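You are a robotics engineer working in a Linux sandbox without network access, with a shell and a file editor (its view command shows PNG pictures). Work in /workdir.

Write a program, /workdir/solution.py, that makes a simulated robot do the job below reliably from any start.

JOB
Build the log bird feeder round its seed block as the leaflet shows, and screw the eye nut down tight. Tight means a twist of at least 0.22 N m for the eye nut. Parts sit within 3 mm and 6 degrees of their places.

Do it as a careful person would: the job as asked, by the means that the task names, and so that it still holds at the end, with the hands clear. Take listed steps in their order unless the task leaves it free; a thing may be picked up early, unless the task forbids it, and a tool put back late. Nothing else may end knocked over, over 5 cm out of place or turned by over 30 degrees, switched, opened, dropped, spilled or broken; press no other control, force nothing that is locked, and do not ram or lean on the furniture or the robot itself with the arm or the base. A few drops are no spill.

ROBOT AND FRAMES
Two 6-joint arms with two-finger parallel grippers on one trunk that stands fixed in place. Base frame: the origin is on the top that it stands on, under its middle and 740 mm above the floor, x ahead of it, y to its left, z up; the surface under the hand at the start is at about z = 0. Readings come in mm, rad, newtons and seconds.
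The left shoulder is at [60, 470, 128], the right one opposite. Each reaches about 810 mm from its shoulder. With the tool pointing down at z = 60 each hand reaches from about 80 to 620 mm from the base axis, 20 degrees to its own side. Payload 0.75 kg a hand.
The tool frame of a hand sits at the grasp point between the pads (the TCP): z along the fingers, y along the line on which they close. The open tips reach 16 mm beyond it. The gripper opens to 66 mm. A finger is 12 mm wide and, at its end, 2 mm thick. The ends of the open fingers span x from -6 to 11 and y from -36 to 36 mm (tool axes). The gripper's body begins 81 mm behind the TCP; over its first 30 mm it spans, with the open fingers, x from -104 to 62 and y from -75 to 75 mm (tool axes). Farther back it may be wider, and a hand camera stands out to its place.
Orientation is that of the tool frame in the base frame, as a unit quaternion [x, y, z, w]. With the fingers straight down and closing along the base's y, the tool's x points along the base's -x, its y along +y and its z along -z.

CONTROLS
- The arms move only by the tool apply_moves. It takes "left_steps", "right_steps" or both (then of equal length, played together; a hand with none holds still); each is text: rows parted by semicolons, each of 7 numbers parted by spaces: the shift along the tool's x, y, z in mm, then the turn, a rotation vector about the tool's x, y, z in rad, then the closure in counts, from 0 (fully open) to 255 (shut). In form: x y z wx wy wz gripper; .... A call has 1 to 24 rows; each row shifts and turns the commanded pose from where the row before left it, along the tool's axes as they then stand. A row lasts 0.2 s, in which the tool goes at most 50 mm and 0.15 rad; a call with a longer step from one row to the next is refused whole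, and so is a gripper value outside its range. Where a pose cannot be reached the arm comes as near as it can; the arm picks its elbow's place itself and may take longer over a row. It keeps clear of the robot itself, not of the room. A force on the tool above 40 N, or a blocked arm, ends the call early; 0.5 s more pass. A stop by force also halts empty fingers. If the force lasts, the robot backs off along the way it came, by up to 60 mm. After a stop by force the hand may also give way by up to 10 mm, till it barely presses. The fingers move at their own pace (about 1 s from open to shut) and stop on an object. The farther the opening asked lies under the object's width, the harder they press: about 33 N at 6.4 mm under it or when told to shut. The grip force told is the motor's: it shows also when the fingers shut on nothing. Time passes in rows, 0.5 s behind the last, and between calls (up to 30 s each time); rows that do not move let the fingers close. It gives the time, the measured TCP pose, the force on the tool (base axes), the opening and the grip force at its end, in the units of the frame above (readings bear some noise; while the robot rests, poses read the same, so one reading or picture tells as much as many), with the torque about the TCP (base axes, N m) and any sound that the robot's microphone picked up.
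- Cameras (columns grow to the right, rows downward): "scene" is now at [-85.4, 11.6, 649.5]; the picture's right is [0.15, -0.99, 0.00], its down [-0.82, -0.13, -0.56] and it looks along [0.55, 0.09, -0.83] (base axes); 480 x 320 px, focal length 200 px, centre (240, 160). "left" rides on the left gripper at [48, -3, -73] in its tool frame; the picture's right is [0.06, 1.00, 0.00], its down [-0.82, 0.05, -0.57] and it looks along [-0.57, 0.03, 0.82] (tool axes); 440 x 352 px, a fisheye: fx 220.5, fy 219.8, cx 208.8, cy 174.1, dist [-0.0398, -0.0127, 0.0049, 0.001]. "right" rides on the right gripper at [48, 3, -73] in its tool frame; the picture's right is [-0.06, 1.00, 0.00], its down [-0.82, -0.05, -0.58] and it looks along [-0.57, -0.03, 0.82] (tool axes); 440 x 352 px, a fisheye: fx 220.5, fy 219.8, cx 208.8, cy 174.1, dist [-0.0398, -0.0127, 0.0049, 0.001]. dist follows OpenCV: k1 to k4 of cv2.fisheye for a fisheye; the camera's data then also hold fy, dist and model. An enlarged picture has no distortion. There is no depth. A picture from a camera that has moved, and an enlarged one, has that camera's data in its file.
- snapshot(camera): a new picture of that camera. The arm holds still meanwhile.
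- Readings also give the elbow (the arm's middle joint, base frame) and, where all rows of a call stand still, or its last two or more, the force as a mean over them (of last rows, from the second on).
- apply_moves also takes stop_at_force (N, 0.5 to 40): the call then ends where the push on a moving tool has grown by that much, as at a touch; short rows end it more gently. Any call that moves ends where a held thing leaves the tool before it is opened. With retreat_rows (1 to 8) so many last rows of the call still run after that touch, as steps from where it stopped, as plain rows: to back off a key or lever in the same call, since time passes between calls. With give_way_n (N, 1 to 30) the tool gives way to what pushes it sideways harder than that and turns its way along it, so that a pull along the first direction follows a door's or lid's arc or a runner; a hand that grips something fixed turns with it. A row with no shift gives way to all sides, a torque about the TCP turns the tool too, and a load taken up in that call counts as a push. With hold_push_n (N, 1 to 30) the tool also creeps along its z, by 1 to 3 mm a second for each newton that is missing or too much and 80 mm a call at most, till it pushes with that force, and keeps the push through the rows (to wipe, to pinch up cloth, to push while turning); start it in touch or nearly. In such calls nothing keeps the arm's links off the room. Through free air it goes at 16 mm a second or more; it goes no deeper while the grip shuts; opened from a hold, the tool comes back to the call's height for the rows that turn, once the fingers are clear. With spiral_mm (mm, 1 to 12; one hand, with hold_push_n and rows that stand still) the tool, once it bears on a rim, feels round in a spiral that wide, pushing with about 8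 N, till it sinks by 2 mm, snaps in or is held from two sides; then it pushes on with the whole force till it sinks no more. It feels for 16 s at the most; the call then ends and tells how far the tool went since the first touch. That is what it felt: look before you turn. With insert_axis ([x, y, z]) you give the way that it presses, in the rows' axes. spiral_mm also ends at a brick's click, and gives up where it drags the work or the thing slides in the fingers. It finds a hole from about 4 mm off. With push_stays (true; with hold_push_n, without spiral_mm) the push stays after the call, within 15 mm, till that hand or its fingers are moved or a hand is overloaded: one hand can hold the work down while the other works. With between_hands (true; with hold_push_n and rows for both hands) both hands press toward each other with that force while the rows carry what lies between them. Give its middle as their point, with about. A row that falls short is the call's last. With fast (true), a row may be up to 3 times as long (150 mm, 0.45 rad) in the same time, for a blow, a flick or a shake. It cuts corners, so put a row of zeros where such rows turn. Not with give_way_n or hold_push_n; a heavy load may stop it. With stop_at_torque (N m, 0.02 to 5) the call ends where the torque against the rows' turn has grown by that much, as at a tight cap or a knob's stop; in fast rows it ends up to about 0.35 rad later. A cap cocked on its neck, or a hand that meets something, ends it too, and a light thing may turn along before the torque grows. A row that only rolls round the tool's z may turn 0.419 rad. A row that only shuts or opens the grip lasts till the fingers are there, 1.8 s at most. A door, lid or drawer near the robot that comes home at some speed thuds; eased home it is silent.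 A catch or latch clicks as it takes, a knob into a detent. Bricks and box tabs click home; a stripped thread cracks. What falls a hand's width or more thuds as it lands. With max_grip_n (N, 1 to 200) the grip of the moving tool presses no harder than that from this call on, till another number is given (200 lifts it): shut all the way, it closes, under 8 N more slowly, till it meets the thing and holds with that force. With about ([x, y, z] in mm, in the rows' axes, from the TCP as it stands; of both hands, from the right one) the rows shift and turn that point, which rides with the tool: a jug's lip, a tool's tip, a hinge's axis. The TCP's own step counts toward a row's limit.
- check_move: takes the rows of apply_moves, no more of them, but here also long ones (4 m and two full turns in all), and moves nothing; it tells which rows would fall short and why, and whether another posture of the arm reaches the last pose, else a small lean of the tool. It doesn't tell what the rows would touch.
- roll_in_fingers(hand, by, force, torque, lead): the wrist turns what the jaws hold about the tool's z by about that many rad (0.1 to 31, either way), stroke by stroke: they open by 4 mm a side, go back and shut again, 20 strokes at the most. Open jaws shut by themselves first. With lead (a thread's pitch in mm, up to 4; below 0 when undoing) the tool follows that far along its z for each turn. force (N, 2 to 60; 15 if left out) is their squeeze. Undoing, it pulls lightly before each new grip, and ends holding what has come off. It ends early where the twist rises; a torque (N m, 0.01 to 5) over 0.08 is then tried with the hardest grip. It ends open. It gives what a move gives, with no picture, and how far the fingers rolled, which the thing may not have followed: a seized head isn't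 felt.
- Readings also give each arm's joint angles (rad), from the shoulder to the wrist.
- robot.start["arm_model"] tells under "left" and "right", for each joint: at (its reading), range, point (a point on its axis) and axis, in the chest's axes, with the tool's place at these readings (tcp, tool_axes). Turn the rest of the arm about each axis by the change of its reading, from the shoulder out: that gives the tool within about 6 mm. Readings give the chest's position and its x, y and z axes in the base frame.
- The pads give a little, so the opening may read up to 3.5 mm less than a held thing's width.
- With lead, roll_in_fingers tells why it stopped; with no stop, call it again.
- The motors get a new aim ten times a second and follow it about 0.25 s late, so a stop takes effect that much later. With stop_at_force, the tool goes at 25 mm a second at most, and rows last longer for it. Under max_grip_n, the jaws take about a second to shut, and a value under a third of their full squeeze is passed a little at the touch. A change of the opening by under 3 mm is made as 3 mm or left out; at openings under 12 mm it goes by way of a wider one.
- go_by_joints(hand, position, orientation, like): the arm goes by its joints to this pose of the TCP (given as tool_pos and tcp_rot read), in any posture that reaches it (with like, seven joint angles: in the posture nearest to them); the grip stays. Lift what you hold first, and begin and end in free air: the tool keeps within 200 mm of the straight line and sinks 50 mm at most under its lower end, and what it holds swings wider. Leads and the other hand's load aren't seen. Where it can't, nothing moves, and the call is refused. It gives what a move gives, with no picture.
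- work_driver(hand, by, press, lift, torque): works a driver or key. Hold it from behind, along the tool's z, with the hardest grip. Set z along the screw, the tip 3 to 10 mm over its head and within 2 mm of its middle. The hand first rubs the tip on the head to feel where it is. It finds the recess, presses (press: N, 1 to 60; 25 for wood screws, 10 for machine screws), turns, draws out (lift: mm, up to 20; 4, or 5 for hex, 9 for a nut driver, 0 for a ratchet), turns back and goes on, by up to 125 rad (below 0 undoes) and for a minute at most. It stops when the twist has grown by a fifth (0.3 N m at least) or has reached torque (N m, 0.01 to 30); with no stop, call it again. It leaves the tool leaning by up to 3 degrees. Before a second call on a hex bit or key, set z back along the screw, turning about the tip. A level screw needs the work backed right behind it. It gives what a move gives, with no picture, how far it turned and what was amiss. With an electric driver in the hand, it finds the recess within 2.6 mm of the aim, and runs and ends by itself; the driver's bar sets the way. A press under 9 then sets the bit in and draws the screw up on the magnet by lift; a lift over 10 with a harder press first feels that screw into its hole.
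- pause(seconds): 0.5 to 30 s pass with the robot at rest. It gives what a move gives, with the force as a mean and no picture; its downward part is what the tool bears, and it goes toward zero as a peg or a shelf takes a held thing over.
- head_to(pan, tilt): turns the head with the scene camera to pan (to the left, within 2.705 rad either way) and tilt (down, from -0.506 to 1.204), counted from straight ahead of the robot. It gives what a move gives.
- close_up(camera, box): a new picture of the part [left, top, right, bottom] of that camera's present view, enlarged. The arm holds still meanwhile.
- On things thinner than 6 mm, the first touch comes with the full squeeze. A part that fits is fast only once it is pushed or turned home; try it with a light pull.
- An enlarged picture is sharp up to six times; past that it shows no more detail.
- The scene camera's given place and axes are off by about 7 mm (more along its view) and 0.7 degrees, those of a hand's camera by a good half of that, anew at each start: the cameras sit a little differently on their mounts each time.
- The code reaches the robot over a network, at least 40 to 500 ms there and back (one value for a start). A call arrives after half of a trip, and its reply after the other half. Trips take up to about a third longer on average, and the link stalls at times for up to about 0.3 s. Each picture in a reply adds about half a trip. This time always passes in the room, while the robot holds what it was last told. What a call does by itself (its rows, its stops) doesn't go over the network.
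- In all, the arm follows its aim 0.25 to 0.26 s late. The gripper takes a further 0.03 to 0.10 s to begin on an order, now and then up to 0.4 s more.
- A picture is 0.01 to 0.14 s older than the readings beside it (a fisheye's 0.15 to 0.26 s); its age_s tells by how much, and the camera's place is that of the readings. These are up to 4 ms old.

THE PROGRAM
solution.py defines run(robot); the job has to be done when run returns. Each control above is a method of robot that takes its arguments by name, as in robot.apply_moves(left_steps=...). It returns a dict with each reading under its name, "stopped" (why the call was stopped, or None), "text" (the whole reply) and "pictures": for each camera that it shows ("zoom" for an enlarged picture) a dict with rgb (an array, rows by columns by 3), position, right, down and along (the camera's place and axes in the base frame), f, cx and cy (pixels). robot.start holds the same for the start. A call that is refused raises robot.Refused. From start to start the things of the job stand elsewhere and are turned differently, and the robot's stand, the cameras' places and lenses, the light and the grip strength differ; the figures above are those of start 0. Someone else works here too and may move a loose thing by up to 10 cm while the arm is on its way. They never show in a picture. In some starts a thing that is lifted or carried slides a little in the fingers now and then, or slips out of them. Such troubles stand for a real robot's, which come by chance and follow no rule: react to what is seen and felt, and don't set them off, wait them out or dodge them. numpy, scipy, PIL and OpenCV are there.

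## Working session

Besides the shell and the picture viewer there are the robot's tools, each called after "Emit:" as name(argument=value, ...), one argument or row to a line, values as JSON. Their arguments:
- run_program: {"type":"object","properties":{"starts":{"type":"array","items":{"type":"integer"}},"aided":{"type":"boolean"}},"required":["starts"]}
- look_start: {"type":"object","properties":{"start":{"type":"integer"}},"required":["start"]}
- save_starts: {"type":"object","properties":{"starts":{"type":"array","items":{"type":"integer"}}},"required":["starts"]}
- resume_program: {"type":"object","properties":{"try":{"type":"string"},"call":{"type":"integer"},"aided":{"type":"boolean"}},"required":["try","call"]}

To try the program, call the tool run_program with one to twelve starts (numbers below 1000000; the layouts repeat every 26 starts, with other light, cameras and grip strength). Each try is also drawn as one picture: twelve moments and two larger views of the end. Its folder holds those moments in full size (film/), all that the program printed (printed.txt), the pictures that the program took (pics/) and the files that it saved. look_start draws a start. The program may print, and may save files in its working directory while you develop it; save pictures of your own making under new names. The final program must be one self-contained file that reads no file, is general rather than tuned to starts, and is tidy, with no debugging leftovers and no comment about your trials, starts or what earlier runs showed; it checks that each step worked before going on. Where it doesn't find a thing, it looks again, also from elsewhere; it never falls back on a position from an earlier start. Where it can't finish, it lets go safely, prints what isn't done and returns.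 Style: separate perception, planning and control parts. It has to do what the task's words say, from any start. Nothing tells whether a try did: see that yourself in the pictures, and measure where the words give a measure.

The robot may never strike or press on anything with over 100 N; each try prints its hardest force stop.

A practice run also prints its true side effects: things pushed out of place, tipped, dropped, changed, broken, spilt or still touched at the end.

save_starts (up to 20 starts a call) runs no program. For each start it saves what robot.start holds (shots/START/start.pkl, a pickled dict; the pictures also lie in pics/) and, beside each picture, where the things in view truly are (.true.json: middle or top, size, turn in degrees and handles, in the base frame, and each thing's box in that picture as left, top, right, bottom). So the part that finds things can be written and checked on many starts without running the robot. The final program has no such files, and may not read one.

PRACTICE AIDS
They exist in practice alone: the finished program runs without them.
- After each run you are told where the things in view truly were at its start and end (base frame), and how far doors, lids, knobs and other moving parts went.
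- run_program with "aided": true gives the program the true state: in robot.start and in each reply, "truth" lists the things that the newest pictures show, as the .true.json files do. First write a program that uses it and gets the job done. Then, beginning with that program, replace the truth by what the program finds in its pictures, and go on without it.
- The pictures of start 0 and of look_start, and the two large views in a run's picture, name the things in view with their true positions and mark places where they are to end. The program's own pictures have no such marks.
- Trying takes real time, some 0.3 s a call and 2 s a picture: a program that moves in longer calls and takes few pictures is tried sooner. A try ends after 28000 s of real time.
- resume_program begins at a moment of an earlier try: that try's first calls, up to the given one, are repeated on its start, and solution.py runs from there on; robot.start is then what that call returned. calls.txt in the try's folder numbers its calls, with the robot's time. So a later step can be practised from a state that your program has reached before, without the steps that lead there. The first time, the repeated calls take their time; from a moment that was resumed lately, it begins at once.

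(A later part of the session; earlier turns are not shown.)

```bash
cd /workdir; cat src/c_vision.py src/d_search.py
```

```text
# ======================================================================================
# Perception: pictures, and fitting shapes to them
# ======================================================================================

# Each material's colour as log(red / green), log(blue / green), log(green): mean and spread.
COLOURS = {
    WOOD: ((0.26, -0.42, 5.10), (0.10, 0.13, 0.35)), BOARD: ((0.30, -0.32, 4.75), (0.08, 0.08, 0.35)),
    RED: ((0.75, -0.17, 4.20), (0.16, 0.09, 0.50)), COPPER: ((0.54, -0.40, 4.35), (0.12, 0.12, 0.45)),
    SEED: ((0.17, -0.45, 4.85), (0.08, 0.16, 0.45)), ROOFING: ((-0.32, -0.25, 4.70), (0.07, 0.06, 0.45)),
    STEEL: ((0.00, -0.03, 4.85), (0.08, 0.08, 0.50)), TRAY: ((-0.10, 0.04, 4.95), (0.06, 0.06, 0.50)),
    MAT: ((-0.19, -0.14, 4.85), (0.05, 0.05, 0.40)), PAPER: ((0.02, -0.03, 5.30), (0.06, 0.06, 0.25)),
    BLACK: ((0.05, -0.06, 3.80), (0.08, 0.08, 0.45))}
LOOK_ALIKES = {(WOOD, BOARD): 0.6, (WOOD, SEED): 0.7, (BOARD, COPPER): 0.3, (RED, COPPER): 0.3, (ROOFING, MAT): 0.3,
               (STEEL, PAPER): 0.8, (STEEL, TRAY): 0.3, (STEEL, BLACK): 0.5, (BOARD, SEED): 0.3}


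def colour_tables():
    """For each of 64 ** 3 colours: the chance of each material, and how well each would explain it."""
    red, green, blue = np.log(np.mgrid[:64, :64, :64].reshape(3, -1) * 4 + 8.0).astype(np.float32)
    feature = np.column_stack([red - green, blue - green, green])
    chance = np.full((len(feature), ANY + 1), 0.3, np.float32)
    for material, (mean, spread) in COLOURS.items():
        chance[:, material] = (1 + np.sum(((feature - mean) / spread) ** 2, axis=1) / 6) ** -4.5 / np.prod(spread)
    chance /= chance.sum(axis=1, keepdims=True)
    alike = np.eye(ANY + 1, dtype=np.float32)
    for (a, b), value in LOOK_ALIKES.items():
        alike[a, b] = alike[b, a] = value
    alike[MAT, ROOFING] = 0.85
    alike[ANY, :] = 0.3
    alike[:, ANY] = 0.7
    return chance, chance @ alike


CHANCE, LIKENESS = colour_tables()


def information(shift_sigma, turn_sigma, frame=np.eye(4)):
    """The weight of a belief about a pose that is good to so many mm and degrees along a frame's axes."""
    sigma = np.concatenate([np.broadcast_to(shift_sigma, 3), np.broadcast_to(turn_sigma, 3) * DEG])
    axes = np.kron(np.eye(2), frame[:3, :3])
    return axes / sigma ** 2 @ axes.T


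class Body:
    """A rigid thing whose pose is kept relative to a parent body, or to the robot's base."""

    def __init__(self, local, shape=None, parent=None):
        self.local, self.shape, self.parent = local, shape, parent
        self.stamp = None

    @property
    def pose(self):
        return self.local if self.parent is None else self.parent.pose @ self.local

    @pose.setter
    def pose(self, value):
        self.local = value if self.parent is None else inverse(self.parent.pose) @ value

    @property
    def position(self):
        return self.pose[:3, 3]

    def attach(self, parent):
        where = self.pose
        self.parent = parent
        self.pose = where

    def rides_on(self, other):
        return self is other or (self.parent is not None and self.parent.rides_on(other))


class Part(Body):
    def __init__(self, kind, where):
        super().__init__(where, kind.shape)
        self.kind = kind


def given_pose(picture):
    axes = axes_from(picture['along'], picture['right'])
    return pose(picture['position'], axes)


class Camera(Body):
    """A camera, with the gains that take out its colour cast."""

    def __init__(self, local, parent=None):
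        super().__init__(local, parent=parent)
        self.gains = np.ones(3)

    def balance(self, picture):
        """Set the gains so that the green mat in this picture gets its usual colour."""
        view = View(picture, self)
        pixels = view.project(np.mgrid[250:700:15, -650:650:15, 0:1].reshape(3, -1).T)
        colours = view.sample(view.smooth, pixels[view.shows(pixels)][None])[0] + 6
        greenish = colours[colours[:, 1] > colours[:, ::2].max(axis=1)]
        if len(greenish) > 50:
            red, blue, green = COLOURS[MAT][0]
            self.gains = np.exp([red + green, green, blue + green]) / np.median(greenish, axis=0)


class View(Body):
    """A picture with its lens. As a body it has x to the right, y down and z ahead."""

    def __init__(self, picture, camera):
        super().__init__(np.eye(4), parent=camera)
        self.rgb = picture['rgb'].astype(np.float32)
        self.size = np.array(self.rgb.shape[1::-1])
        self.focal = np.array([picture['f'], picture.get('fy', picture['f'])])
        self.centre = np.array([picture['cx'], picture['cy']]) - 0.5
        self.distortion = picture.get('dist')
        self.smooth = cv2.GaussianBlur(self.rgb, (0, 0), 0.7)
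        self.colour = (np.clip((self.smooth + 6) * camera.gains - 6, 0, 255).astype(np.int32) // 4) @ (4096, 64, 1)

    def _radius(self, angle):
        return angle * np.polyval([*self.distortion[::-1], 1], angle ** 2)

    def project(self, points):
        """Pixels of points given in the base frame."""
        local = carry(inverse(self.pose), points)
        if self.distortion is None:
            return self.centre + self.focal * local[..., :2] / np.maximum(local[..., 2:], 1e-3)
        off = np.maximum(np.linalg.norm(local[..., :2], axis=-1, keepdims=True), 1e-9)
        angle = np.minimum(np.arctan2(off, local[..., 2:]), 1.5)
        return self.centre + self.focal * local[..., :2] / off * self._radius(angle)

    def rays(self, pixels):
        """Unit directions, in the base frame, in which these pixels look."""
        flat = (np.asarray(pixels, float) - self.centre) / self.focal
        depth = np.ones_like(flat[..., :1])
        if self.distortion is not None:
            radius = np.maximum(np.linalg.norm(flat, axis=-1, keepdims=True), 1e-9)
            table = np.linspace(0, 1.5, 300)
            angle = np.interp(radius, self._radius(table), table)
            flat, depth = flat / radius * np.sin(angle), np.cos(angle)
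        return unit(np.concatenate([flat, depth], axis=-1) @ self.pose[:3, :3].T)

    def on_level(self, pixels, height):
        """Where the rays of these pixels meet a level plane."""
        rays = self.rays(pixels)
        return self.position + rays * (height - self.position[2]) / np.minimum(rays[..., 2:], -1e-3)

    def shows(self, pixels, border=3):
        inside = np.all((pixels >= border) & (pixels <= self.size - 1 - border), axis=-1)
        if self.distortion is not None:
            inside &= np.linalg.norm((pixels - self.centre) / self.focal, axis=-1) < 0.97
        return inside

    def sample(self, image, pixels):
        """Values of an image of this view's size at a 2-D array of pixels."""
        return cv2.remap(image, pixels.astype(np.float32), None, cv2.INTER_LINEAR, borderMode=cv2.BORDER_REPLICATE)

    def likeness(self, pixels, materials):
        """How much the pixels look like these materials, from 0 to 1."""
        at = np.clip(pixels + 0.5, 0, self.size - 1).astype(int)
        return LIKENESS[self.colour[at[..., 1], at[..., 0]], materials]


def first_hit(bodies, eye, rays):
    """The multiple of each ray at which it first meets one of the bodies, and the material."""
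    nearest, material = np.full(len(rays), np.inf), np.full(len(rays), ANY)
    for body in bodies:
        into = inverse(body.pose)
        reach, stuff = body.shape.entry(carry(into, eye), rays @ into[:3, :3].T)
        closer = reach < nearest
        nearest[closer], material[closer] = reach[closer], stuff[closer]
    return nearest, material


class Trace:
    """The edges of some bodies that a view should show, and what it shows across them."""

    STEP = 0.5
    SIDE = 2.0

    def __init__(self, view, bodies, blockers, thin=1):
        self.view, self.bodies = view, bodies
        eye = view.position
        owner, local, points, tangents, lengths, rims, materials, outward = ([] for _ in range(8))
        for k, body in enumerate(bodies):
            where, shape = body.pose, body.shape
            index, rim = shape.outline(carry(inverse(where), eye))
            owner.append(np.full(len(index), k))
            local.append(shape.points[index])
            points.append(carry(where, shape.points[index]))
            tangents.append(shape.tangents[index] @ where[:3, :3].T)
            outward.append((shape.normals[0][index] + shape.normals[1][index]) @ where[:3, :3].T)
            lengths.append(shape.lengths[index])
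            materials.append(shape.materials[index])
            rims.append(rim)
        owner, local, points, tangents, lengths, rims, materials, outward = (
            np.concatenate(a) for a in (owner, local, points, tangents, lengths, rims, materials, outward))
        pixels = view.project(points)
        along = (view.project(points + 0.1 * tangents) - pixels) * 10
        across = unit(along[:, ::-1] * (1, -1))
        across *= np.where(np.sum(across * (view.project(points + 0.1 * outward) - pixels), axis=1) < 0, -1, 1)[:, None]
        span = np.linalg.norm(along, axis=1) * lengths
        keep = np.flatnonzero(view.shows(pixels) & (span > 0.2))[::thin]
        rays = points[keep] + 0.15 * outward[keep] - eye
        keep = keep[first_hit(blockers, eye, rays)[0] > 1 - 0.8 / np.linalg.norm(rays, axis=1)]
        self.owner, self.local, self.rim, self.materials = owner[keep], local[keep], rims[keep], materials[keep]
        self.pixels, self.across, self.span = pixels[keep], across[keep], np.minimum(span[keep], 8.0) * thin
        sides = view.rays(self.pixels + self.SIDE * np.array([-1, 1])[:, None, None] * self.across).reshape(-1, 3)
        self.inside, self.outside = first_hit(blockers, eye, sides)[1].reshape(2, -1)
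        self.inside = np.where(self.rim, self.materials, self.inside)

    def colour_fit(self, pixels, side):
        """How well the colours on both sides suit edges at these pixels (... x samples x 2)."""
        inner = self.view.likeness(pixels - side * self.across, self.inside)
        beyond = pixels + side * self.across
        outer = self.view.likeness(beyond, self.outside)
        other = 1 - self.view.likeness(beyond, self.inside)
        return inner * np.where(self.inside == self.outside, outer, np.maximum(outer, 0.8 * other) * (0.6 + 0.4 * other))

    def score(self, moves, side=2.0):
        """How well the colours suit the outline after each of these motions of the bodies."""
        use = (self.inside != self.outside) * self.span
        moved = np.einsum('mij,nj->mni', moves[:, :3, :3], self.points()) + moves[:, None, :3, 3]
        pixels = self.view.project(moved)
        return np.where(self.view.shows(pixels), self.colour_fit(pixels, side), 0.3) @ use / max(use.sum(), 1)

    def scan(self, reach):
        """Read the picture across each sample, so many pixels to both sides."""
        self.offsets = np.arange(-reach - 1, reach + 1.01, self.STEP)
        line = self.pixels + self.offsets[:, None, None] * self.across
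        self.suits = 0.1 + 0.9 * np.minimum(self.colour_fit(line, self.SIDE).T / 0.4, 1)
        self.strength = self._edge_strength(line.transpose(1, 0, 2))
        return self

    def _edge_strength(self, line):
        """How sharply the colour changes at each offset across each edge sample."""
        along = (self.across[:, ::-1] * (1, -1) * np.maximum(self.span, 2.5)[:, None])[:, None]
        colour = np.mean([self.view.sample(self.view.smooth, line + t * along) for t in (-0.4, -0.13, 0.13, 0.4)], axis=0)
        change = np.gradient(colour, self.STEP, axis=1)
        grey = change.mean(axis=2, keepdims=True)
        level = np.sqrt(colour.mean(axis=(1, 2)) + 10)[:, None]
        return np.sqrt(grey[..., 0] ** 2 + 2 * np.sum((change - grey) ** 2, axis=2)) / level

    def points(self):
        points = np.empty_like(self.local)
        for k, body in enumerate(self.bodies):
            points[self.owner == k] = carry(body.pose, self.local[self.owner == k])
        return points

    def match(self, points, slack):
        """For each sample, how far off the best nearby edge of the picture is, and its weight."""
        now = np.sum((self.view.project(points) - self.pixels) * self.across, axis=1)
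        left, mid, right = self.strength[:, :-2], self.strength[:, 1:-1], self.strength[:, 2:]
        peak = (mid > left) & (mid >= right)
        place = self.offsets[1:-1] + self.STEP * np.where(peak, (right - left) / (2 * (2 * mid - left - right) + 1e-9), 0)
        error = place - now[:, None]
        merit = (peak * self.suits[:, 1:-1] * mid ** 2 / (mid ** 2 + 0.3 ** 2) * np.minimum(mid, 3) ** 0.3
                 * np.exp(-0.5 * (error / slack) ** 2))
        best = np.arange(len(points)), merit.argmax(axis=1)
        return error[best], np.minimum(merit[best], 1)

    def gradients(self, points):
        """How far each sample moves across its edge, in pixels per mm along the base axes."""
        pixels = self.view.project(points)
        return np.column_stack([np.sum((self.view.project(points + 0.01 * axis) - pixels) * self.across, axis=1)
                                for axis in np.eye(3)]) * 100


class Fit:
    """Moves the free bodies (things, hands, cameras) until the shapes lie on the pictures' edges.

    sights: rows of a view, the bodies to trace in it and those that may hide them;
    free maps each free body to the information of the belief that it is where it now is.
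    """

    EDGE_NOISE = 2.0

    def __init__(self, sights, free):
        self.sights, self.free = sights, free
        self.belief = {body: body.local for body in free}
        self.traces, self.covariance = [], None

    def run(self, slacks):
        for slack in slacks:
            traces = [Trace(view, bodies, list(dict.fromkeys([*bodies, *blockers]))) for view, bodies, blockers in self.sights]
            self.traces = [trace.scan(2.5 * slack) for trace in traces if len(trace.local)]
            for tighter in (1.0, 1.0, 0.8, 0.6):
                self._step(slack * tighter)
        return self

    def _step(self, slack):
        size = 6 * len(self.free)
        normal, gradient = np.zeros((size, size)), np.zeros(size)
        for k, (body, weight) in enumerate(self.free.items()):
            part = slice(6 * k, 6 * k + 6)
            believed = self.belief[body] if body.parent is None else body.parent.pose @ self.belief[body]
            normal[part, part] += weight
            gradient[part] += weight @ offset(believed, body.pose)
        for trace in self.traces:
            points = trace.points()
            error, merit = trace.match(points, slack)
            slope = trace.gradients(points)
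            jacobian = np.zeros((len(points), size))
            for k, body in enumerate(self.free):
                sign = np.array([b.rides_on(body) for b in trace.bodies], float)[trace.owner] - trace.view.rides_on(body)
                jacobian[:, 6 * k:6 * k + 6] = sign[:, None] * np.hstack([slope, np.cross(points - body.position, slope)])
            weight = merit * trace.span / 4 / (self.EDGE_NOISE * max(1, slack / 2)) ** 2
            normal += jacobian.T @ (jacobian * weight[:, None])
            gradient += jacobian.T @ (weight * error)
        self.covariance = np.linalg.inv(normal)
        steps = (self.covariance @ gradient).reshape(-1, 6)
        for body, step in zip(self.free, steps):
            body.pose = nudge(body.pose, step)

    def support(self, *bodies, creases=False):
        """The share of these bodies' outline that lies on edges, and its visible length in pixels."""
        good = total = 0.0
        for trace in self.traces:
            mine = np.array([body in bodies for body in trace.bodies])[trace.owner] & (trace.rim | creases)
            merit = trace.match(trace.points(), 1.2)[1]
            good += np.sum((merit * trace.span)[mine])
            total += np.sum(trace.span[mine])
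        return good / max(total, 1), total

    def covariance_of(self, body):
        k = 6 * list(self.free).index(body)
        return self.covariance[k:k + 6, k:k + 6]

    def undo(self, bodies):
        for body in bodies:
            body.local = self.belief[body]


def swing_into_place(views, mover, pivot, bodies, blockers, degrees):
    """Turn the mover, which carries the cameras, about a pivot until the colours suit the bodies best."""
    look = views[0].pose[:3, :3]
    for step, side in ((degrees / 5, 3.0), (degrees / 15, 2.0)):
        turns = np.array(list(itertools.product(range(-5, 6), range(-5, 6), (-3, 0, 3)))) * step * DEG @ look.T
        moves = np.array([shift(*pivot) @ pose(axes=rotation(t)) @ shift(*-pivot) for t in turns])
        traces = [Trace(view, bodies, blockers, thin=3) for view in views]
        score = sum(trace.score(moves, side) * trace.span.sum() for trace in traces)
        mover.pose = inverse(moves[np.argmax(score)]) @ mover.pose


# ======================================================================================
# Perception: finding the parts
# ======================================================================================

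def find_table(view):
    """The table, as the outline of the patches of mat at its level."""
    points = np.moveaxis(np.mgrid[0:800:4, -800:800:4, 0:1][..., 0], 0, -1)
    pixels = view.project(points)
    mat = (view.shows(pixels) & (view.likeness(pixels, MAT) > 0.3)).astype(np.uint8)
    patch = points[cv2.morphologyEx(mat, cv2.MORPH_OPEN, np.ones((6, 6))) > 0][:, :2]
    corners = cv2.approxPolyDP(cv2.convexHull(patch.astype(np.float32)), 6, True)[:, 0]
    return Body(np.eye(4), Backdrop([Solid(extrude(corners, 2, -2, 0), MAT)], step=40.0))


def rest_belief(kind, height=None, slip=6.0, swing=8.0):
    """The information about a part that lies somewhere near here, on a level top."""
    wobble = kind.wobble
    return information((slip, slip, height or min(0.05 + wobble / 2, 2.0)), (wobble, wobble, swing))


def lower(part, eye, grounds):
    """Slide a part along the line of sight till it rests on the grounds, or on the table."""
    for _ in range(2):
        dots = carry(part.pose, part.kind.dots)
        above = part.position + 1e5 * Z
        gaps = np.minimum((first_hit(grounds, above, dots - above)[0] - 1) * 1e5, dots[:, 2])
        gap = part.position[2] if part.kind in FIXTURES else np.percentile(gaps[gaps > gaps.mean() - 60], 3)
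        ray = part.position - eye
        part.pose = shift(*(ray * -gap / ray[2])) @ part.pose


class Search:
    """Finds parts in a view, where they explain its colours better than the known bodies do."""

    PITCH = 2
    SAMPLES = 160

    def __init__(self, view, known, seed):
        self.view, self.known = view, []
        self.random = np.random.default_rng(seed)
        self.size = view.size // self.PITCH
        self.pixels = np.mgrid[:self.size[1], :self.size[0]][::-1].reshape(2, -1).T * self.PITCH
        self.rays = view.rays(self.pixels)
        self.likeness = LIKENESS[view.colour[self.pixels[:, 1], self.pixels[:, 0]]]
        self.reach, self.material = np.full(len(self.rays), np.inf), np.full(len(self.rays), ANY)
        self.glint, self.speckle = self._contrast(31, 3, 0.2), self._contrast(5, 11, 0.04)
        for body in known:
            self.add(body)

    def _contrast(self, wide, blur, full):
        """How much each pixel's brightness stands out from that of a window so wide, from 0 to 1."""
        grey = self.view.rgb.mean(axis=2).astype(np.uint8)
        contrast = cv2.blur(np.abs(np.log((grey + 8.0) / (cv2.medianBlur(grey, wide) + 8.0))), (blur, blur))
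        return np.minimum(contrast[self.pixels[:, 1], self.pixels[:, 0]] / full, 1)

    def add(self, body):
        self.known.append(body)
        reach, material = first_hit([body], self.view.position, self.rays)
        closer = reach < self.reach
        self.reach[closer], self.material[closer] = reach[closer], material[closer]
        self.gains = None

    def _gains(self):
        """For each pixel and material, how much better it would explain the pixel. Steel glints; seed is speckled."""
        expected = np.where(self.material == ANY, 0.6, self.likeness[np.arange(len(self.rays)), self.material])
        gains = self.likeness - expected[:, None]
        gains[:, SEED] = self.likeness[:, SEED] * self.speckle ** 2 - expected
        grey = self.likeness[:, [STEEL, TRAY, MAT, BLACK]].max(axis=1)
        bare = np.isin(self.material, (TRAY, MAT, BOARD, ANY)).astype(np.uint8).reshape(self.size[::-1])
        glint = self.glint * cv2.erode(bare, np.ones((7, 7))).ravel()
        gains[:, STEEL] = grey * glint - expected * (1 - 0.7 * glint)
        return gains

    def gain(self, kind, poses):
        """For each pose, how much better such a part there would explain the colours (-1 to 1)."""
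        shape, few = kind.looks, slice(self.SAMPLES)
        points = carry(poses, shape.skin[few])
        toward = self.view.position - points
        distance = np.linalg.norm(toward, axis=-1)
        weight = np.maximum(np.sum(toward * (shape.skin_normals[few] @ np.swapaxes(poses[:, :3, :3], 1, 2)), axis=-1), 0)
        pixels = self.view.project(points)
        cell = np.clip(pixels / self.PITCH + 0.5, 0, self.size - 1).astype(int) @ (1, self.size[0])
        seen = self.view.shows(pixels) & (distance < self.reach[cell] + (0 if kind in FIXTURES else 25))
        return np.sum(self.gains[cell, shape.skin_materials[few]] * weight * seen, axis=1) / weight.sum(axis=1)

    def guesses(self, kind, rest, tries=5000, keep=60):
        """The best few poses of a part that lies in this way: random guesses, bred toward more gain."""
        shape, random = kind.looks, self.random
        merit = np.maximum(self.gains[:, np.unique(shape.skin_materials)].max(axis=1) - 0.2, 0) ** 2
        merit = merit * (self.material != ANY) + 1e-9
        pixels = self.pixels[random.choice(len(merit), tries, p=merit / merit.sum())]
        poses = np.tile(shift(z=0 if kind in FIXTURES else 10) @ rest, (tries, 1, 1))
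        poses[:, :3] = about(2, random.uniform(0, 2 * np.pi, tries)) @ poses[:, :3]
        spots = np.einsum('nij,nj->ni', poses[:, :3, :3], random.choice(shape.skin, tries)) + poses[:, :3, 3]
        poses[:, :3, 3] += self.view.on_level(pixels, spots[:, 2:]) - spots
        size = np.max(shape.high - shape.low)
        for spread in (1.0, 0.6, 0.35, 0.2, 0.1):
            poses = self._best(kind, poses, keep, size * spread / 8)[0]
            young = np.repeat(poses, 16, axis=0)
            young[:, :3, :3] = about(2, random.normal(size=len(young)) * 25 * DEG * spread) @ young[:, :3, :3]
            young[:, :2, 3] += random.normal(size=(len(young), 2)) * size / 8 * spread
            poses = np.vstack([poses, young])
            keep = keep * 3 // 4
        return self._best(kind, poses, 6, size / 6)

    def _best(self, kind, poses, count, spacing):
        """The poses with the most gain, of which no two put the part in nearly the same place."""
        gain = self.gain(kind, poses)
        marks = carry(poses[:, None] @ kind.alike, kind.shape.high[None])[:, :, 0]
        chosen, left = [], np.argsort(-gain)
        while len(left) and len(chosen) < count:
            chosen.append(left[0])
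            left = left[np.maximum(np.linalg.norm(marks[left] - marks[left[0], 0], axis=2).min(axis=1),
                                   np.linalg.norm(poses[left, :3, 3] - poses[left[0], :3, 3], axis=1)) > spacing]
        return poses[chosen], gain[chosen]

    def find(self, kind):
        """The likeliest further part of this kind, and the share of its outline that the view bears out."""
        if self.gains is None:
            self.gains = self._gains()
        guesses = [guess for rest in kind.rests for guess in zip(*self.guesses(kind, rest))]
        guesses.sort(key=lambda guess: -guess[1])
        best, merit, support = None, 0.0, 0.0
        for where, gain in guesses:
            if gain < max(0.1, 0.6 * guesses[0][1]) or support > 0.85:
                break
            body = Body(where, kind.looks)
            fit = Fit([(self.view, [body], self.known)], {body: rest_belief(kind, 12.0, 10.0)})
            fit.run((12.0, 6.0, 3.0, 1.5)[kind not in FIXTURES:])
            share, gain = fit.support(body)[0], self.gain(kind, body.pose[None])[0]
            if gain > 0.1 and share * gain ** 0.5 > merit:
                best, merit, support = Part(kind, body.pose), share * gain ** 0.5, share
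        return best, support


class World:
    """What is known of the things on the table."""

    def __init__(self):
        self.table, self.parts = None, []
        self.searches = 0

    def of(self, *kinds):
        return [part for part in self.parts if part.kind in kinds]

    def loose(self, *kinds):
        """The parts that still lie about."""
        return [part for part in self.of(*kinds or KINDS) if part.parent is None and part.kind not in FIXTURES]

    def lacks(self, kind):
        return len(self.of(kind)) < kind.count

    @property
    def floor(self):
        return self.of(FLOOR)[0]

    def feeder(self):
        return [part for part in self.parts if part.rides_on(self.floor)]

    def discover(self, view, kinds, blockers, bar):
        """Add the lacking parts of these kinds that the view shows at least so clearly."""
        kinds = [kind for kind in kinds if self.lacks(kind)]
        if not kinds:
            return
        self.searches += 1
        search = Search(view, [self.table, *self.parts, *blockers], self.searches)
        for kind in kinds:
            while self.lacks(kind):
                part, support = search.find(kind)
                if support < bar:
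                    break
                search.add(part)
                self.parts.append(part)
```

```bash
cd /workdir; cat src/f_kinematics.py src/g_planning.py
```

```text
# ======================================================================================
# Planning: the arm
# ======================================================================================

def about(axis, angles):
    """Rotation matrices about base axis 0, 1 or 2, for an array of angles."""
    a, b = (axis + 1) % 3, (axis + 2) % 3
    out = np.zeros((*np.shape(angles), 3, 3))
    out[..., axis, axis] = 1
    out[..., a, a] = out[..., b, b] = np.cos(angles)
    out[..., b, a] = np.sin(angles)
    out[..., a, b] = -np.sin(angles)
    return out


class Linkage:
    """One arm's links. Its joints: waist, shoulder, elbow, forearm roll, wrist pitch, wrist roll."""

    REAL = [0, 1, 3, 4, 5, 6]
    UPPER = np.array([60.0, 0.0, 300.0])
    FOREARM = 300.0
    HAND = 199.7

    def __init__(self, model, chest):
        self.shoulder, self.lean, self.zero = np.add(model['point'][1], chest), np.eye(3), np.zeros(6)
        self.mirror = np.sign(model['axis'][0][2])
        self.signs = np.array([self.mirror, 1, 1, self.mirror, 1, self.mirror])
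        self.low, self.high = np.array(model['range'])[self.REAL].T

    def frames(self, joints):
        """Elbow, wrist, tool pose and joint axes, for an array of postures."""
        q = (joints + self.zero) * self.signs
        waist = self.lean @ about(2, q[..., 0])
        upper = waist @ about(1, q[..., 1])
        fore = upper @ about(1, q[..., 2]) @ about(2, q[..., 3])
        hand = fore @ about(1, q[..., 4]) @ about(2, q[..., 5])
        elbow = self.shoulder + upper @ self.UPPER
        wrist = elbow + fore[..., 2] * self.FOREARM
        tool = np.zeros((*q.shape[:-1], 4, 4))
        tool[..., :3, :3], tool[..., :3, 3], tool[..., 3, 3] = hand, wrist + hand[..., 2] * self.HAND, 1
        axes = np.stack([waist[..., 2], waist[..., 1], waist[..., 1], fore[..., 2], fore[..., 1], hand[..., 2]], axis=-2)
        return elbow, wrist, tool, axes * self.signs[:, None]

    def tool(self, joints):
        return self.frames(joints)[2]

    def jacobian(self, joints):
        """The tool's twist for a unit turn of each joint, as columns."""
        elbow, wrist, tool, axes = self.frames(joints)
        pivots = np.array([self.shoulder, self.shoulder, elbow, wrist, wrist, wrist])
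        return np.vstack([np.cross(axes, tool[:3, 3] - pivots).T, axes.T])

    def postures(self, tools):
        """Joint angles for an array of tool poses, and how far the wrist is from the shoulder."""
        wrist = (tools[..., :3, 3] - tools[..., :3, 2] * self.HAND - self.shoulder) @ self.lean
        stretch = np.linalg.norm(wrist, axis=-1)
        upper, crank = np.linalg.norm(self.UPPER), np.arctan2(self.UPPER[0], self.UPPER[2])
        bend = np.arccos(np.clip((stretch ** 2 - upper ** 2 - self.FOREARM ** 2) / (2 * upper * self.FOREARM), -1, 1))
        waist = np.arctan2(wrist[..., 1], wrist[..., 0])
        shoulder = (np.arctan2(np.hypot(wrist[..., 0], wrist[..., 1]), wrist[..., 2]) - crank
                    - np.arctan2(self.FOREARM * np.sin(bend), upper + self.FOREARM * np.cos(bend)))
        elbow = bend + crank
        rest = np.swapaxes(self.lean @ about(2, waist) @ about(1, shoulder + elbow), -1, -2) @ tools[..., :3, :3]
        joints = [waist, shoulder, elbow, np.arctan2(rest[..., 1, 2], rest[..., 0, 2]),
                  np.arccos(np.clip(rest[..., 2, 2], -1, 1)), np.arctan2(rest[..., 2, 1], -rest[..., 2, 0])]
        return np.stack(joints, axis=-1) * self.signs - self.zero, stretch


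# ======================================================================================
# Planning: free space, grasps and paths
# ======================================================================================

class Space:
    """The distance to the nearest obstacle, on a grid over the table."""

    CELL, FAR = 4.0, 56.0
    LOW, SIZE = np.array([40.0, -820.0, -8.0]), np.array([196, 411, 113])

    def __init__(self, bodies):
        heights = self.LOW[2] + self.CELL * np.arange(self.SIZE[2])
        self.grid = np.empty(self.SIZE, np.float32)
        self.grid[:] = np.minimum(heights, self.FAR)
        for body in bodies:
            if body.stamp is None or max(apart(body.pose, body.stamp[0])) > 0.3:
                body.stamp = body.pose, [self._patch(solid, body.pose) for solid in body.shape.solids]
            for cells, distances in body.stamp[1]:
                np.minimum(self.grid[cells], distances, out=self.grid[cells])

    def _patch(self, solid, where):
        corners = (carry(where, solid.corners) - self.LOW) / self.CELL
        first = np.clip(corners.min(axis=0) - self.FAR / self.CELL, 0, self.SIZE).astype(int)
        last = np.clip(corners.max(axis=0) + self.FAR / self.CELL + 2, 0, self.SIZE).astype(int)
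        cells = tuple(slice(a, b) for a, b in zip(first, last))
        x, y, z = (np.float32(low + self.CELL * index) for low, index in zip(self.LOW, np.ogrid[cells]))
        distances = np.full(last - first, -np.inf, np.float32)
        for a, b, c, d in np.float32(solid.planes @ inverse(where)):
            np.maximum(distances, (a * x + b * y) + (c * z + d), out=distances)
        return cells, distances

    def distance(self, points):
        index = ((points - self.LOW) / self.CELL).reshape(-1, 3)
        index[:, 2] = np.maximum(index[:, 2], 0)
        return map_coordinates(self.grid, index.T, order=1, cval=self.FAR).reshape(points.shape[:-1])


class Outline:
    """The gripper as dots, each with the margin that it has to keep."""

    def __init__(self):
        pieces = [(TIPS[side], 5.0, side) for side in TIPS] + [(ROOTS[side], 12.0, side) for side in ROOTS]
        rows = [(*dot, side, 0.3 * (spacing - 5))
                for shape, spacing, side in [*pieces, (PALM, 18.0, 0)] for dot in shape.dots(spacing)]
        rows = np.array(rows)
        self.closed, self.side = rows[:, :3], rows[:, 3]
        self.margins = rows[:, 4] + 0.04 * np.maximum(-self.closed[:, 2], 0)

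    def dots(self, openings):
        return self.closed + np.multiply.outer(np.multiply.outer(openings, self.side / 2), Y)


GRIPPER = Outline()
CAMERA_AXIS = unit((-0.57, 0.0, 0.82))


def gripper_bodies(hand, opening):
    """The fingertips, the fingers' roots and the palm of a hand."""
    fingers = [Body(shift(y=side * opening / 2), shapes[side], hand) for shapes in (TIPS, ROOTS) for side in (-1, 1)]
    return [*fingers, Body(np.eye(4), PALM, hand)]


def limb_bodies(link, posture):
    joints = (link.shoulder, *link.frames(posture)[:2])
    return [Body(pose(a, axes_from(b - a, np.cross(b - a, Z) + 1e-3)), LIMB) for a, b in zip(joints, joints[1:])]


def clearance(link, postures, openings, space, load=None):
    """How far the arm, and the dots of what it holds, keep from obstacles in each posture."""
    elbow, wrist, tools, _ = link.frames(postures)
    forearm = wrist[:, None] + np.linspace(0, 1, 9)[:, None] * (elbow - wrist)[:, None]
    gaps = [space.distance(carry(tools, GRIPPER.dots(openings))) - GRIPPER.margins,
            2 * (space.distance(forearm) - 45)]
    if load is not None:
        gaps.append(space.distance(carry(tools, load)))
    return np.hstack(gaps).min(axis=1)


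def limits(link):
    """The range of each joint that moves keep to; the wrist stays bent, clear of its dead point."""
    low, high = link.low + 0.06, link.high - 0.06
    low[4], high[4] = 0.2, 1.85
    return low, high


def strain(link, tools):
    """The postures for these tool poses, and a cost for nearness to their limits (inf: beyond)."""
    postures, stretch = link.postures(tools)
    low, high = limits(link)
    room = np.minimum(postures - low, high - postures).min(axis=-1)
    cost = np.maximum(stretch - 565, 0) ** 2 / 500 + np.maximum(0.25 - room, 0) ** 2 * 40
    return postures, np.where((stretch < 600) & (room > 0), cost, np.inf)


def crowding(gap):
    """A cost for passing so near to something."""
    return np.where(gap > 1, np.maximum(7 - np.minimum(gap, 7), 0) ** 2 / 8, np.inf)


def blindness(tools):
    """A cost for a hand camera that looks past the table."""
    return np.maximum(np.arccos(np.clip(-tools[..., 2, :3] @ CAMERA_AXIS, -1, 1)) / DEG - 50, 0) ** 2 / 900


def stance_costs(link, stations, openings, space):
    """The cost of having the tool at all of several stations (stations x choices x 4 x 4)."""
    postures, cost = strain(link, stations)
    cost = cost.max(axis=0)
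    cost[np.abs(np.diff(postures, axis=0)).max(axis=(0, 2), initial=0) > 1.2] = np.inf
    openings = np.broadcast_to(openings, cost.shape)
    gap = np.full(len(cost), np.inf)
    for at_station in postures:
        live = np.flatnonzero(np.isfinite(cost) & (gap > 1))
        for chunk in np.array_split(live, len(live) // 500 + 1):
            gap[chunk] = np.minimum(gap[chunk], clearance(link, at_station[chunk], openings[chunk], space))
    return cost + crowding(gap)


class Path:
    """Finds postures between which straight moves of the joints keep a safe distance from things."""

    WEIGHTS = np.array([3, 3, 2, 0.7, 1, 0.3])
    SAFE = 14.0

    def __init__(self, link, start, goal, opening, space, load=None):
        self.link, self.ends, self.setting = link, np.array([start, goal]), (opening, space, load)
        self.end_gaps, self.end_places = clearance(link, self.ends, *self.setting), link.tool(self.ends)[:, :3, 3]
        low, high = limits(link)
        self.low, self.high = np.minimum(low, self.ends.min(axis=0)), np.maximum(high, self.ends.max(axis=0))

    def advance(self, a, b):
        """The last safe posture on the way from a to b. Near its ends the path may be as close as they are."""
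        postures = np.linspace(a, b, int(np.abs((b - a) * self.WEIGHTS).max() / 0.05) + 2)
        away = np.linalg.norm(self.link.tool(postures)[:, None, :3, 3] - self.end_places, axis=2)
        safe = clearance(self.link, postures, *self.setting) >= np.minimum((self.end_gaps - 1 + 0.15 * away).min(axis=1), self.SAFE)
        safe &= np.all((postures >= self.low - 1e-6) & (postures <= self.high + 1e-6), axis=1)
        safe &= self.link.postures(self.link.tool(postures))[1] < 603
        return b if safe.all() else postures[max(np.argmin(safe) - 2, 0)]

    def free(self, *corners):
        return all(self.advance(a, b) is b for a, b in zip(corners, corners[1:]))

    def find(self):
        start, goal = self.ends
        raised = [[self.link.postures(shift(z=height) @ self.link.tool(end))[0] for height in (0, 30, 70, 130)]
                  for end in self.ends]
        ways = [[start, a, b, goal] for a, b in itertools.product(*raised)]
        for way in sorted(ways, key=lambda way: np.linalg.norm(np.diff(way, axis=0) * self.WEIGHTS, axis=1).sum()):
            if self.free(*way):
                return way
        way = self._explore()
        return way and self._shorten(way)

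    def _explore(self):
        """Grow a tree of ways from each end toward random postures, till the two meet."""
        random = np.random.default_rng(0)
        trees = [[[end]] for end in self.ends]
        span = np.array([0.25, 0.5, 0.5, 0.7, 0.6, 0.7])

        def grow(tree, target):
            way = min(tree, key=lambda way: np.linalg.norm((way[-1] - target) * self.WEIGHTS))
            tree.append([*way, self.advance(way[-1], target)])
            return tree[-1]

        for k in range(500):
            middle = self.ends[0] + random.uniform(-0.1, 1.1) * (self.ends[1] - self.ends[0])
            one = grow(trees[k % 2], np.clip(middle + span * random.normal(size=6) * 0.6, self.low, self.high))
            other = grow(trees[1 - k % 2], one[-1])
            if other[-1] is one[-1]:
                return (one + other[::-1])[::1 - 2 * (k % 2)]
        return None

    def _shorten(self, way):
        for backward in (False, True):
            way = [a + share * (b - a) for a, b in zip(way, way[1:]) for share in (0, 0.33, 0.67)] + [way[-1]]
            way, kept = way[::-1], [0]
            while kept[-1] < len(way) - 1:
                farther = (k for k in range(len(way) - 1, kept[-1] + 1, -1) if self.free(way[kept[-1]], way[k]))
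                kept.append(next(farther, kept[-1] + 1))
            way = [way[k] for k in kept]
        return way


# ======================================================================================
# Planning: how each part gets to its seat
# ======================================================================================

BACK_OFF = 40.0
STROKE_OPENING = 50.0
Grip = collections.namedtuple('Grip', 'cost arm part tool width')


def entry_height(kind, seat):
    """How high over its seat a part with a hole is when that meets the tip of the rod."""
    return DIM['rod_top'] - seat[2, 3] - kind.mouth


def best_turns(link, places, motions, tools, openings, space):
    """For each grasp, the least cost of moving a part so in one of these places, and that place."""
    at = (places[:, None] @ tools).reshape(-1, 4, 4)
    stations = [motion @ at for motion in motions]
    stations = np.array([*stations, stations[-1] @ shift(z=-BACK_OFF)])
    cost = stance_costs(link, stations, np.tile(np.minimum(openings, FULL_OPENING), len(places)), space) + blindness(at)
    cost = cost.reshape(len(places), -1)
    return cost.min(axis=0), places[cost.argmin(axis=0)]


def among_best(costs, count):
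    """Indices of so many of the finite costs: the least ones, with some variety."""
    order = np.argsort(costs + np.random.default_rng(0).uniform(0, 3, len(costs)))[:count]
    return order[np.isfinite(costs[order])]


class Planner:
    """Chooses the part, the arms and the grips for one seat. A grip's tool pose is in the part's frame."""

    HAND_OVER = 4.0

    def __init__(self, arms, obstacles, kind, seat):
        self.arms, self.obstacles, self.space, self.kind, self.seat = arms, obstacles, Space(obstacles), kind, seat
        self.seatings = {arm: self.seating(arm, kind.tools, kind.widths) for arm in arms}
        self.hardness = min((cost + kind.costs).min() for cost, _ in self.seatings.values())

    def seating(self, arm, tools, widths):
        """For each grasp, the cost of seating the part with it, and the part's pose there."""
        kind, seat = self.kind, self.seat
        rise = 25.0 if kind.mouth is None else entry_height(kind, seat) + 15
        motions = [shift(z=height) for height in np.linspace(rise, 0, int(rise / 45) + 2)]
        if kind is NUT:
            motions += [seat @ turn(Z, -angle) @ inverse(seat) for angle in (25, 50, 75)]
        return best_turns(arm.link, seat @ kind.seated, motions, tools, np.add(widths, 7), self.space)

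    def _takings(self, arm, part, grasps):
        kind = self.kind
        cost, places = best_turns(arm.link, part.pose @ kind.alike, [shift(z=25), np.eye(4)],
                                  kind.tools[grasps], kind.widths[grasps] + 12, self.space)
        return cost + kind.costs[grasps], inverse(part.pose) @ places

    def taking(self, parts):
        """The grip on one of these parts that leads to the seat most easily, or None."""
        kind, options = self.kind, []
        for arm in self.arms:
            later = self.seatings[arm][0]
            grasps = among_best(later + kind.costs, 250)
            for part in parts if len(grasps) else ():
                cost, turns = self._takings(arm, part, grasps)
                k = np.argmin(cost + later[grasps])
                options.append(Grip(cost[k] + later[grasps[k]], arm, part, turns[k] @ kind.tools[grasps[k]], kind.widths[grasps[k]]))
        for arm in self.arms:
            if min((grip.cost for grip in options), default=np.inf) > self.HAND_OVER + self.hardness + 1.5:
                options += self._taking_to_hand_over(arm, parts)
        return min((grip for grip in options if np.isfinite(grip.cost)), key=lambda grip: grip.cost, default=None)

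    def _taking_to_hand_over(self, giver, parts):
        kind = self.kind
        grasps = among_best(kind.costs, 300)
        part, cost, turns = min(((part, *self._takings(giver, part, grasps)) for part in parts), key=lambda row: row[1].min())
        few = among_best(cost, 100)
        meeting = self.meeting(giver, kind.tools[grasps[few]], kind.widths[grasps[few]], cost[few]) if len(few) else None
        if meeting is None:
            return []
        k = few[meeting[0]]
        return [Grip(meeting[2].cost, giver, part, turns[k] @ kind.tools[grasps[k]], kind.widths[grasps[k]])]

    def meeting(self, giver, tools, widths, costs):
        """How one of the giver's grips is best handed on: its index, the part's pose and the taker's grip."""
        kind, taker = self.kind, self.arms[giver is self.arms[0]]
        later = np.tile(self.seatings[taker][0] + kind.costs, len(kind.alike))
        few = among_best(later, 320)
        if not len(few):
            return None
        others, other_widths = (kind.alike[:, None] @ kind.tools).reshape(-1, 4, 4)[few], kind.widths[few % len(kind.tools)]
        places = self._meeting_places()
        mine, theirs = self._holding_costs(giver, places, tools), self._holding_costs(taker, places, others)
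        total = np.array([(column[:, None] + theirs).min(axis=0) for column in mine.T])
        total += costs[:, None] + later[few] + self._hand_gaps(tools, widths.max() + 8, others, other_widths + 10)
        for i, j in zip(*np.unravel_index(np.argsort(total, axis=None)[:600:12], total.shape)):
            for place in places[np.argsort(mine[:, i] + theirs[:, j])[:8]] if np.isfinite(total[i, j]) else ():
                if self._can_meet(giver, place @ tools[i], widths[i] + 8, taker, place @ others[j], other_widths[j] + 10):
                    return i, place, Grip(total[i, j] + self.HAND_OVER, taker, None, others[j], other_widths[j])
        return None

    def _meeting_places(self):
        """Random poses for the part in free air between the arms."""
        random = np.random.default_rng(0)
        places = np.tile(np.eye(4), (6000, 1, 1))
        places[:, :3, :3] = Rotation.random(len(places), random_state=0).as_matrix()
        places[:, :3, 3] = random.uniform((330, -170, 130), (500, 170, 380), (len(places), 3))
        return places[self.space.distance(carry(places, self.kind.dots[::3])).min(axis=1) > 45][:2000]

    def _holding_costs(self, arm, places, tools):
        """The cost of each grasp (columns) in each place (rows); low places are better than high ones."""
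        at = places[:, None] @ tools
        palm = self.space.distance(carry(at, [(0, 0, -150)]))[..., 0]
        return strain(arm.link, at)[1] + np.where(palm > 50, places[:, None, 2, 3] / 500, np.inf) + blindness(at) / 5

    @staticmethod
    def _hand_gaps(tools, opening, others, other_openings):
        """For each pair of grasps, a cost for the nearness of the two grippers."""
        bench = shift(440, 0, 330)
        space = Space(gripper_bodies(Body(bench), opening))
        dots = carry(others, GRIPPER.dots(other_openings)[:, ::3])
        return np.array([crowding((space.distance(carry(bench @ inverse(tool), dots)) - GRIPPER.margins[::3]).min(axis=1) / 1.5 - 2)
                         for tool in tools])

    def _can_meet(self, *hands):
        """Whether each of two hands can come to its pose, and leave it, while the other is at its own."""
        for (arm, tool, opening), (other, *there) in itertools.permutations((hands[:3], hands[3:])):
            space = Space(self.obstacles + other.bodies_at(*there))
            stations = np.array([[tool @ shift(z=-back)] for back in (0, 20, BACK_OFF)])
            if stance_costs(arm.link, stations, opening, space)[0] > 8:
                return False
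        return True


def plan_strokes(arms, rod, space):
    """The arm, the grasp and the first angle of the quarter turns that screw the nut down the rod."""
    tools = np.array([grasp((0, 0, DIM['ring_z']), pitch, flip, 10) for pitch in range(30, 61, 5) for flip in (0, 180)])
    angles = np.arange(0, 360, 4)
    at = (np.array([turn(Z, angle) for angle in angles])[:, None] @ tools).reshape(-1, 4, 4)
    stations = np.array([rod @ shift(z=DIM['rod_top'] - depth) @ turn(Z, -angle) @ at
                         for depth, angle in ((0, -4), (13, 0), (13, 15), (13, 30), (13, 45), (13, 60), (13, 75), (13, 90), (0, 92))])
    lean = np.array([tilt_of(-tool[:3, 2]) for tool in at])
    costs = [stance_costs(arm.link, stations, STROKE_OPENING, space) + ((lean - 35) / 20) ** 2 for arm in arms]
    which, k = np.unravel_index(np.argmin(costs), np.shape(costs))
    return (arms[which], tools[k % len(tools)], angles[k // len(tools)]) if np.isfinite(costs[which][k]) else None
```

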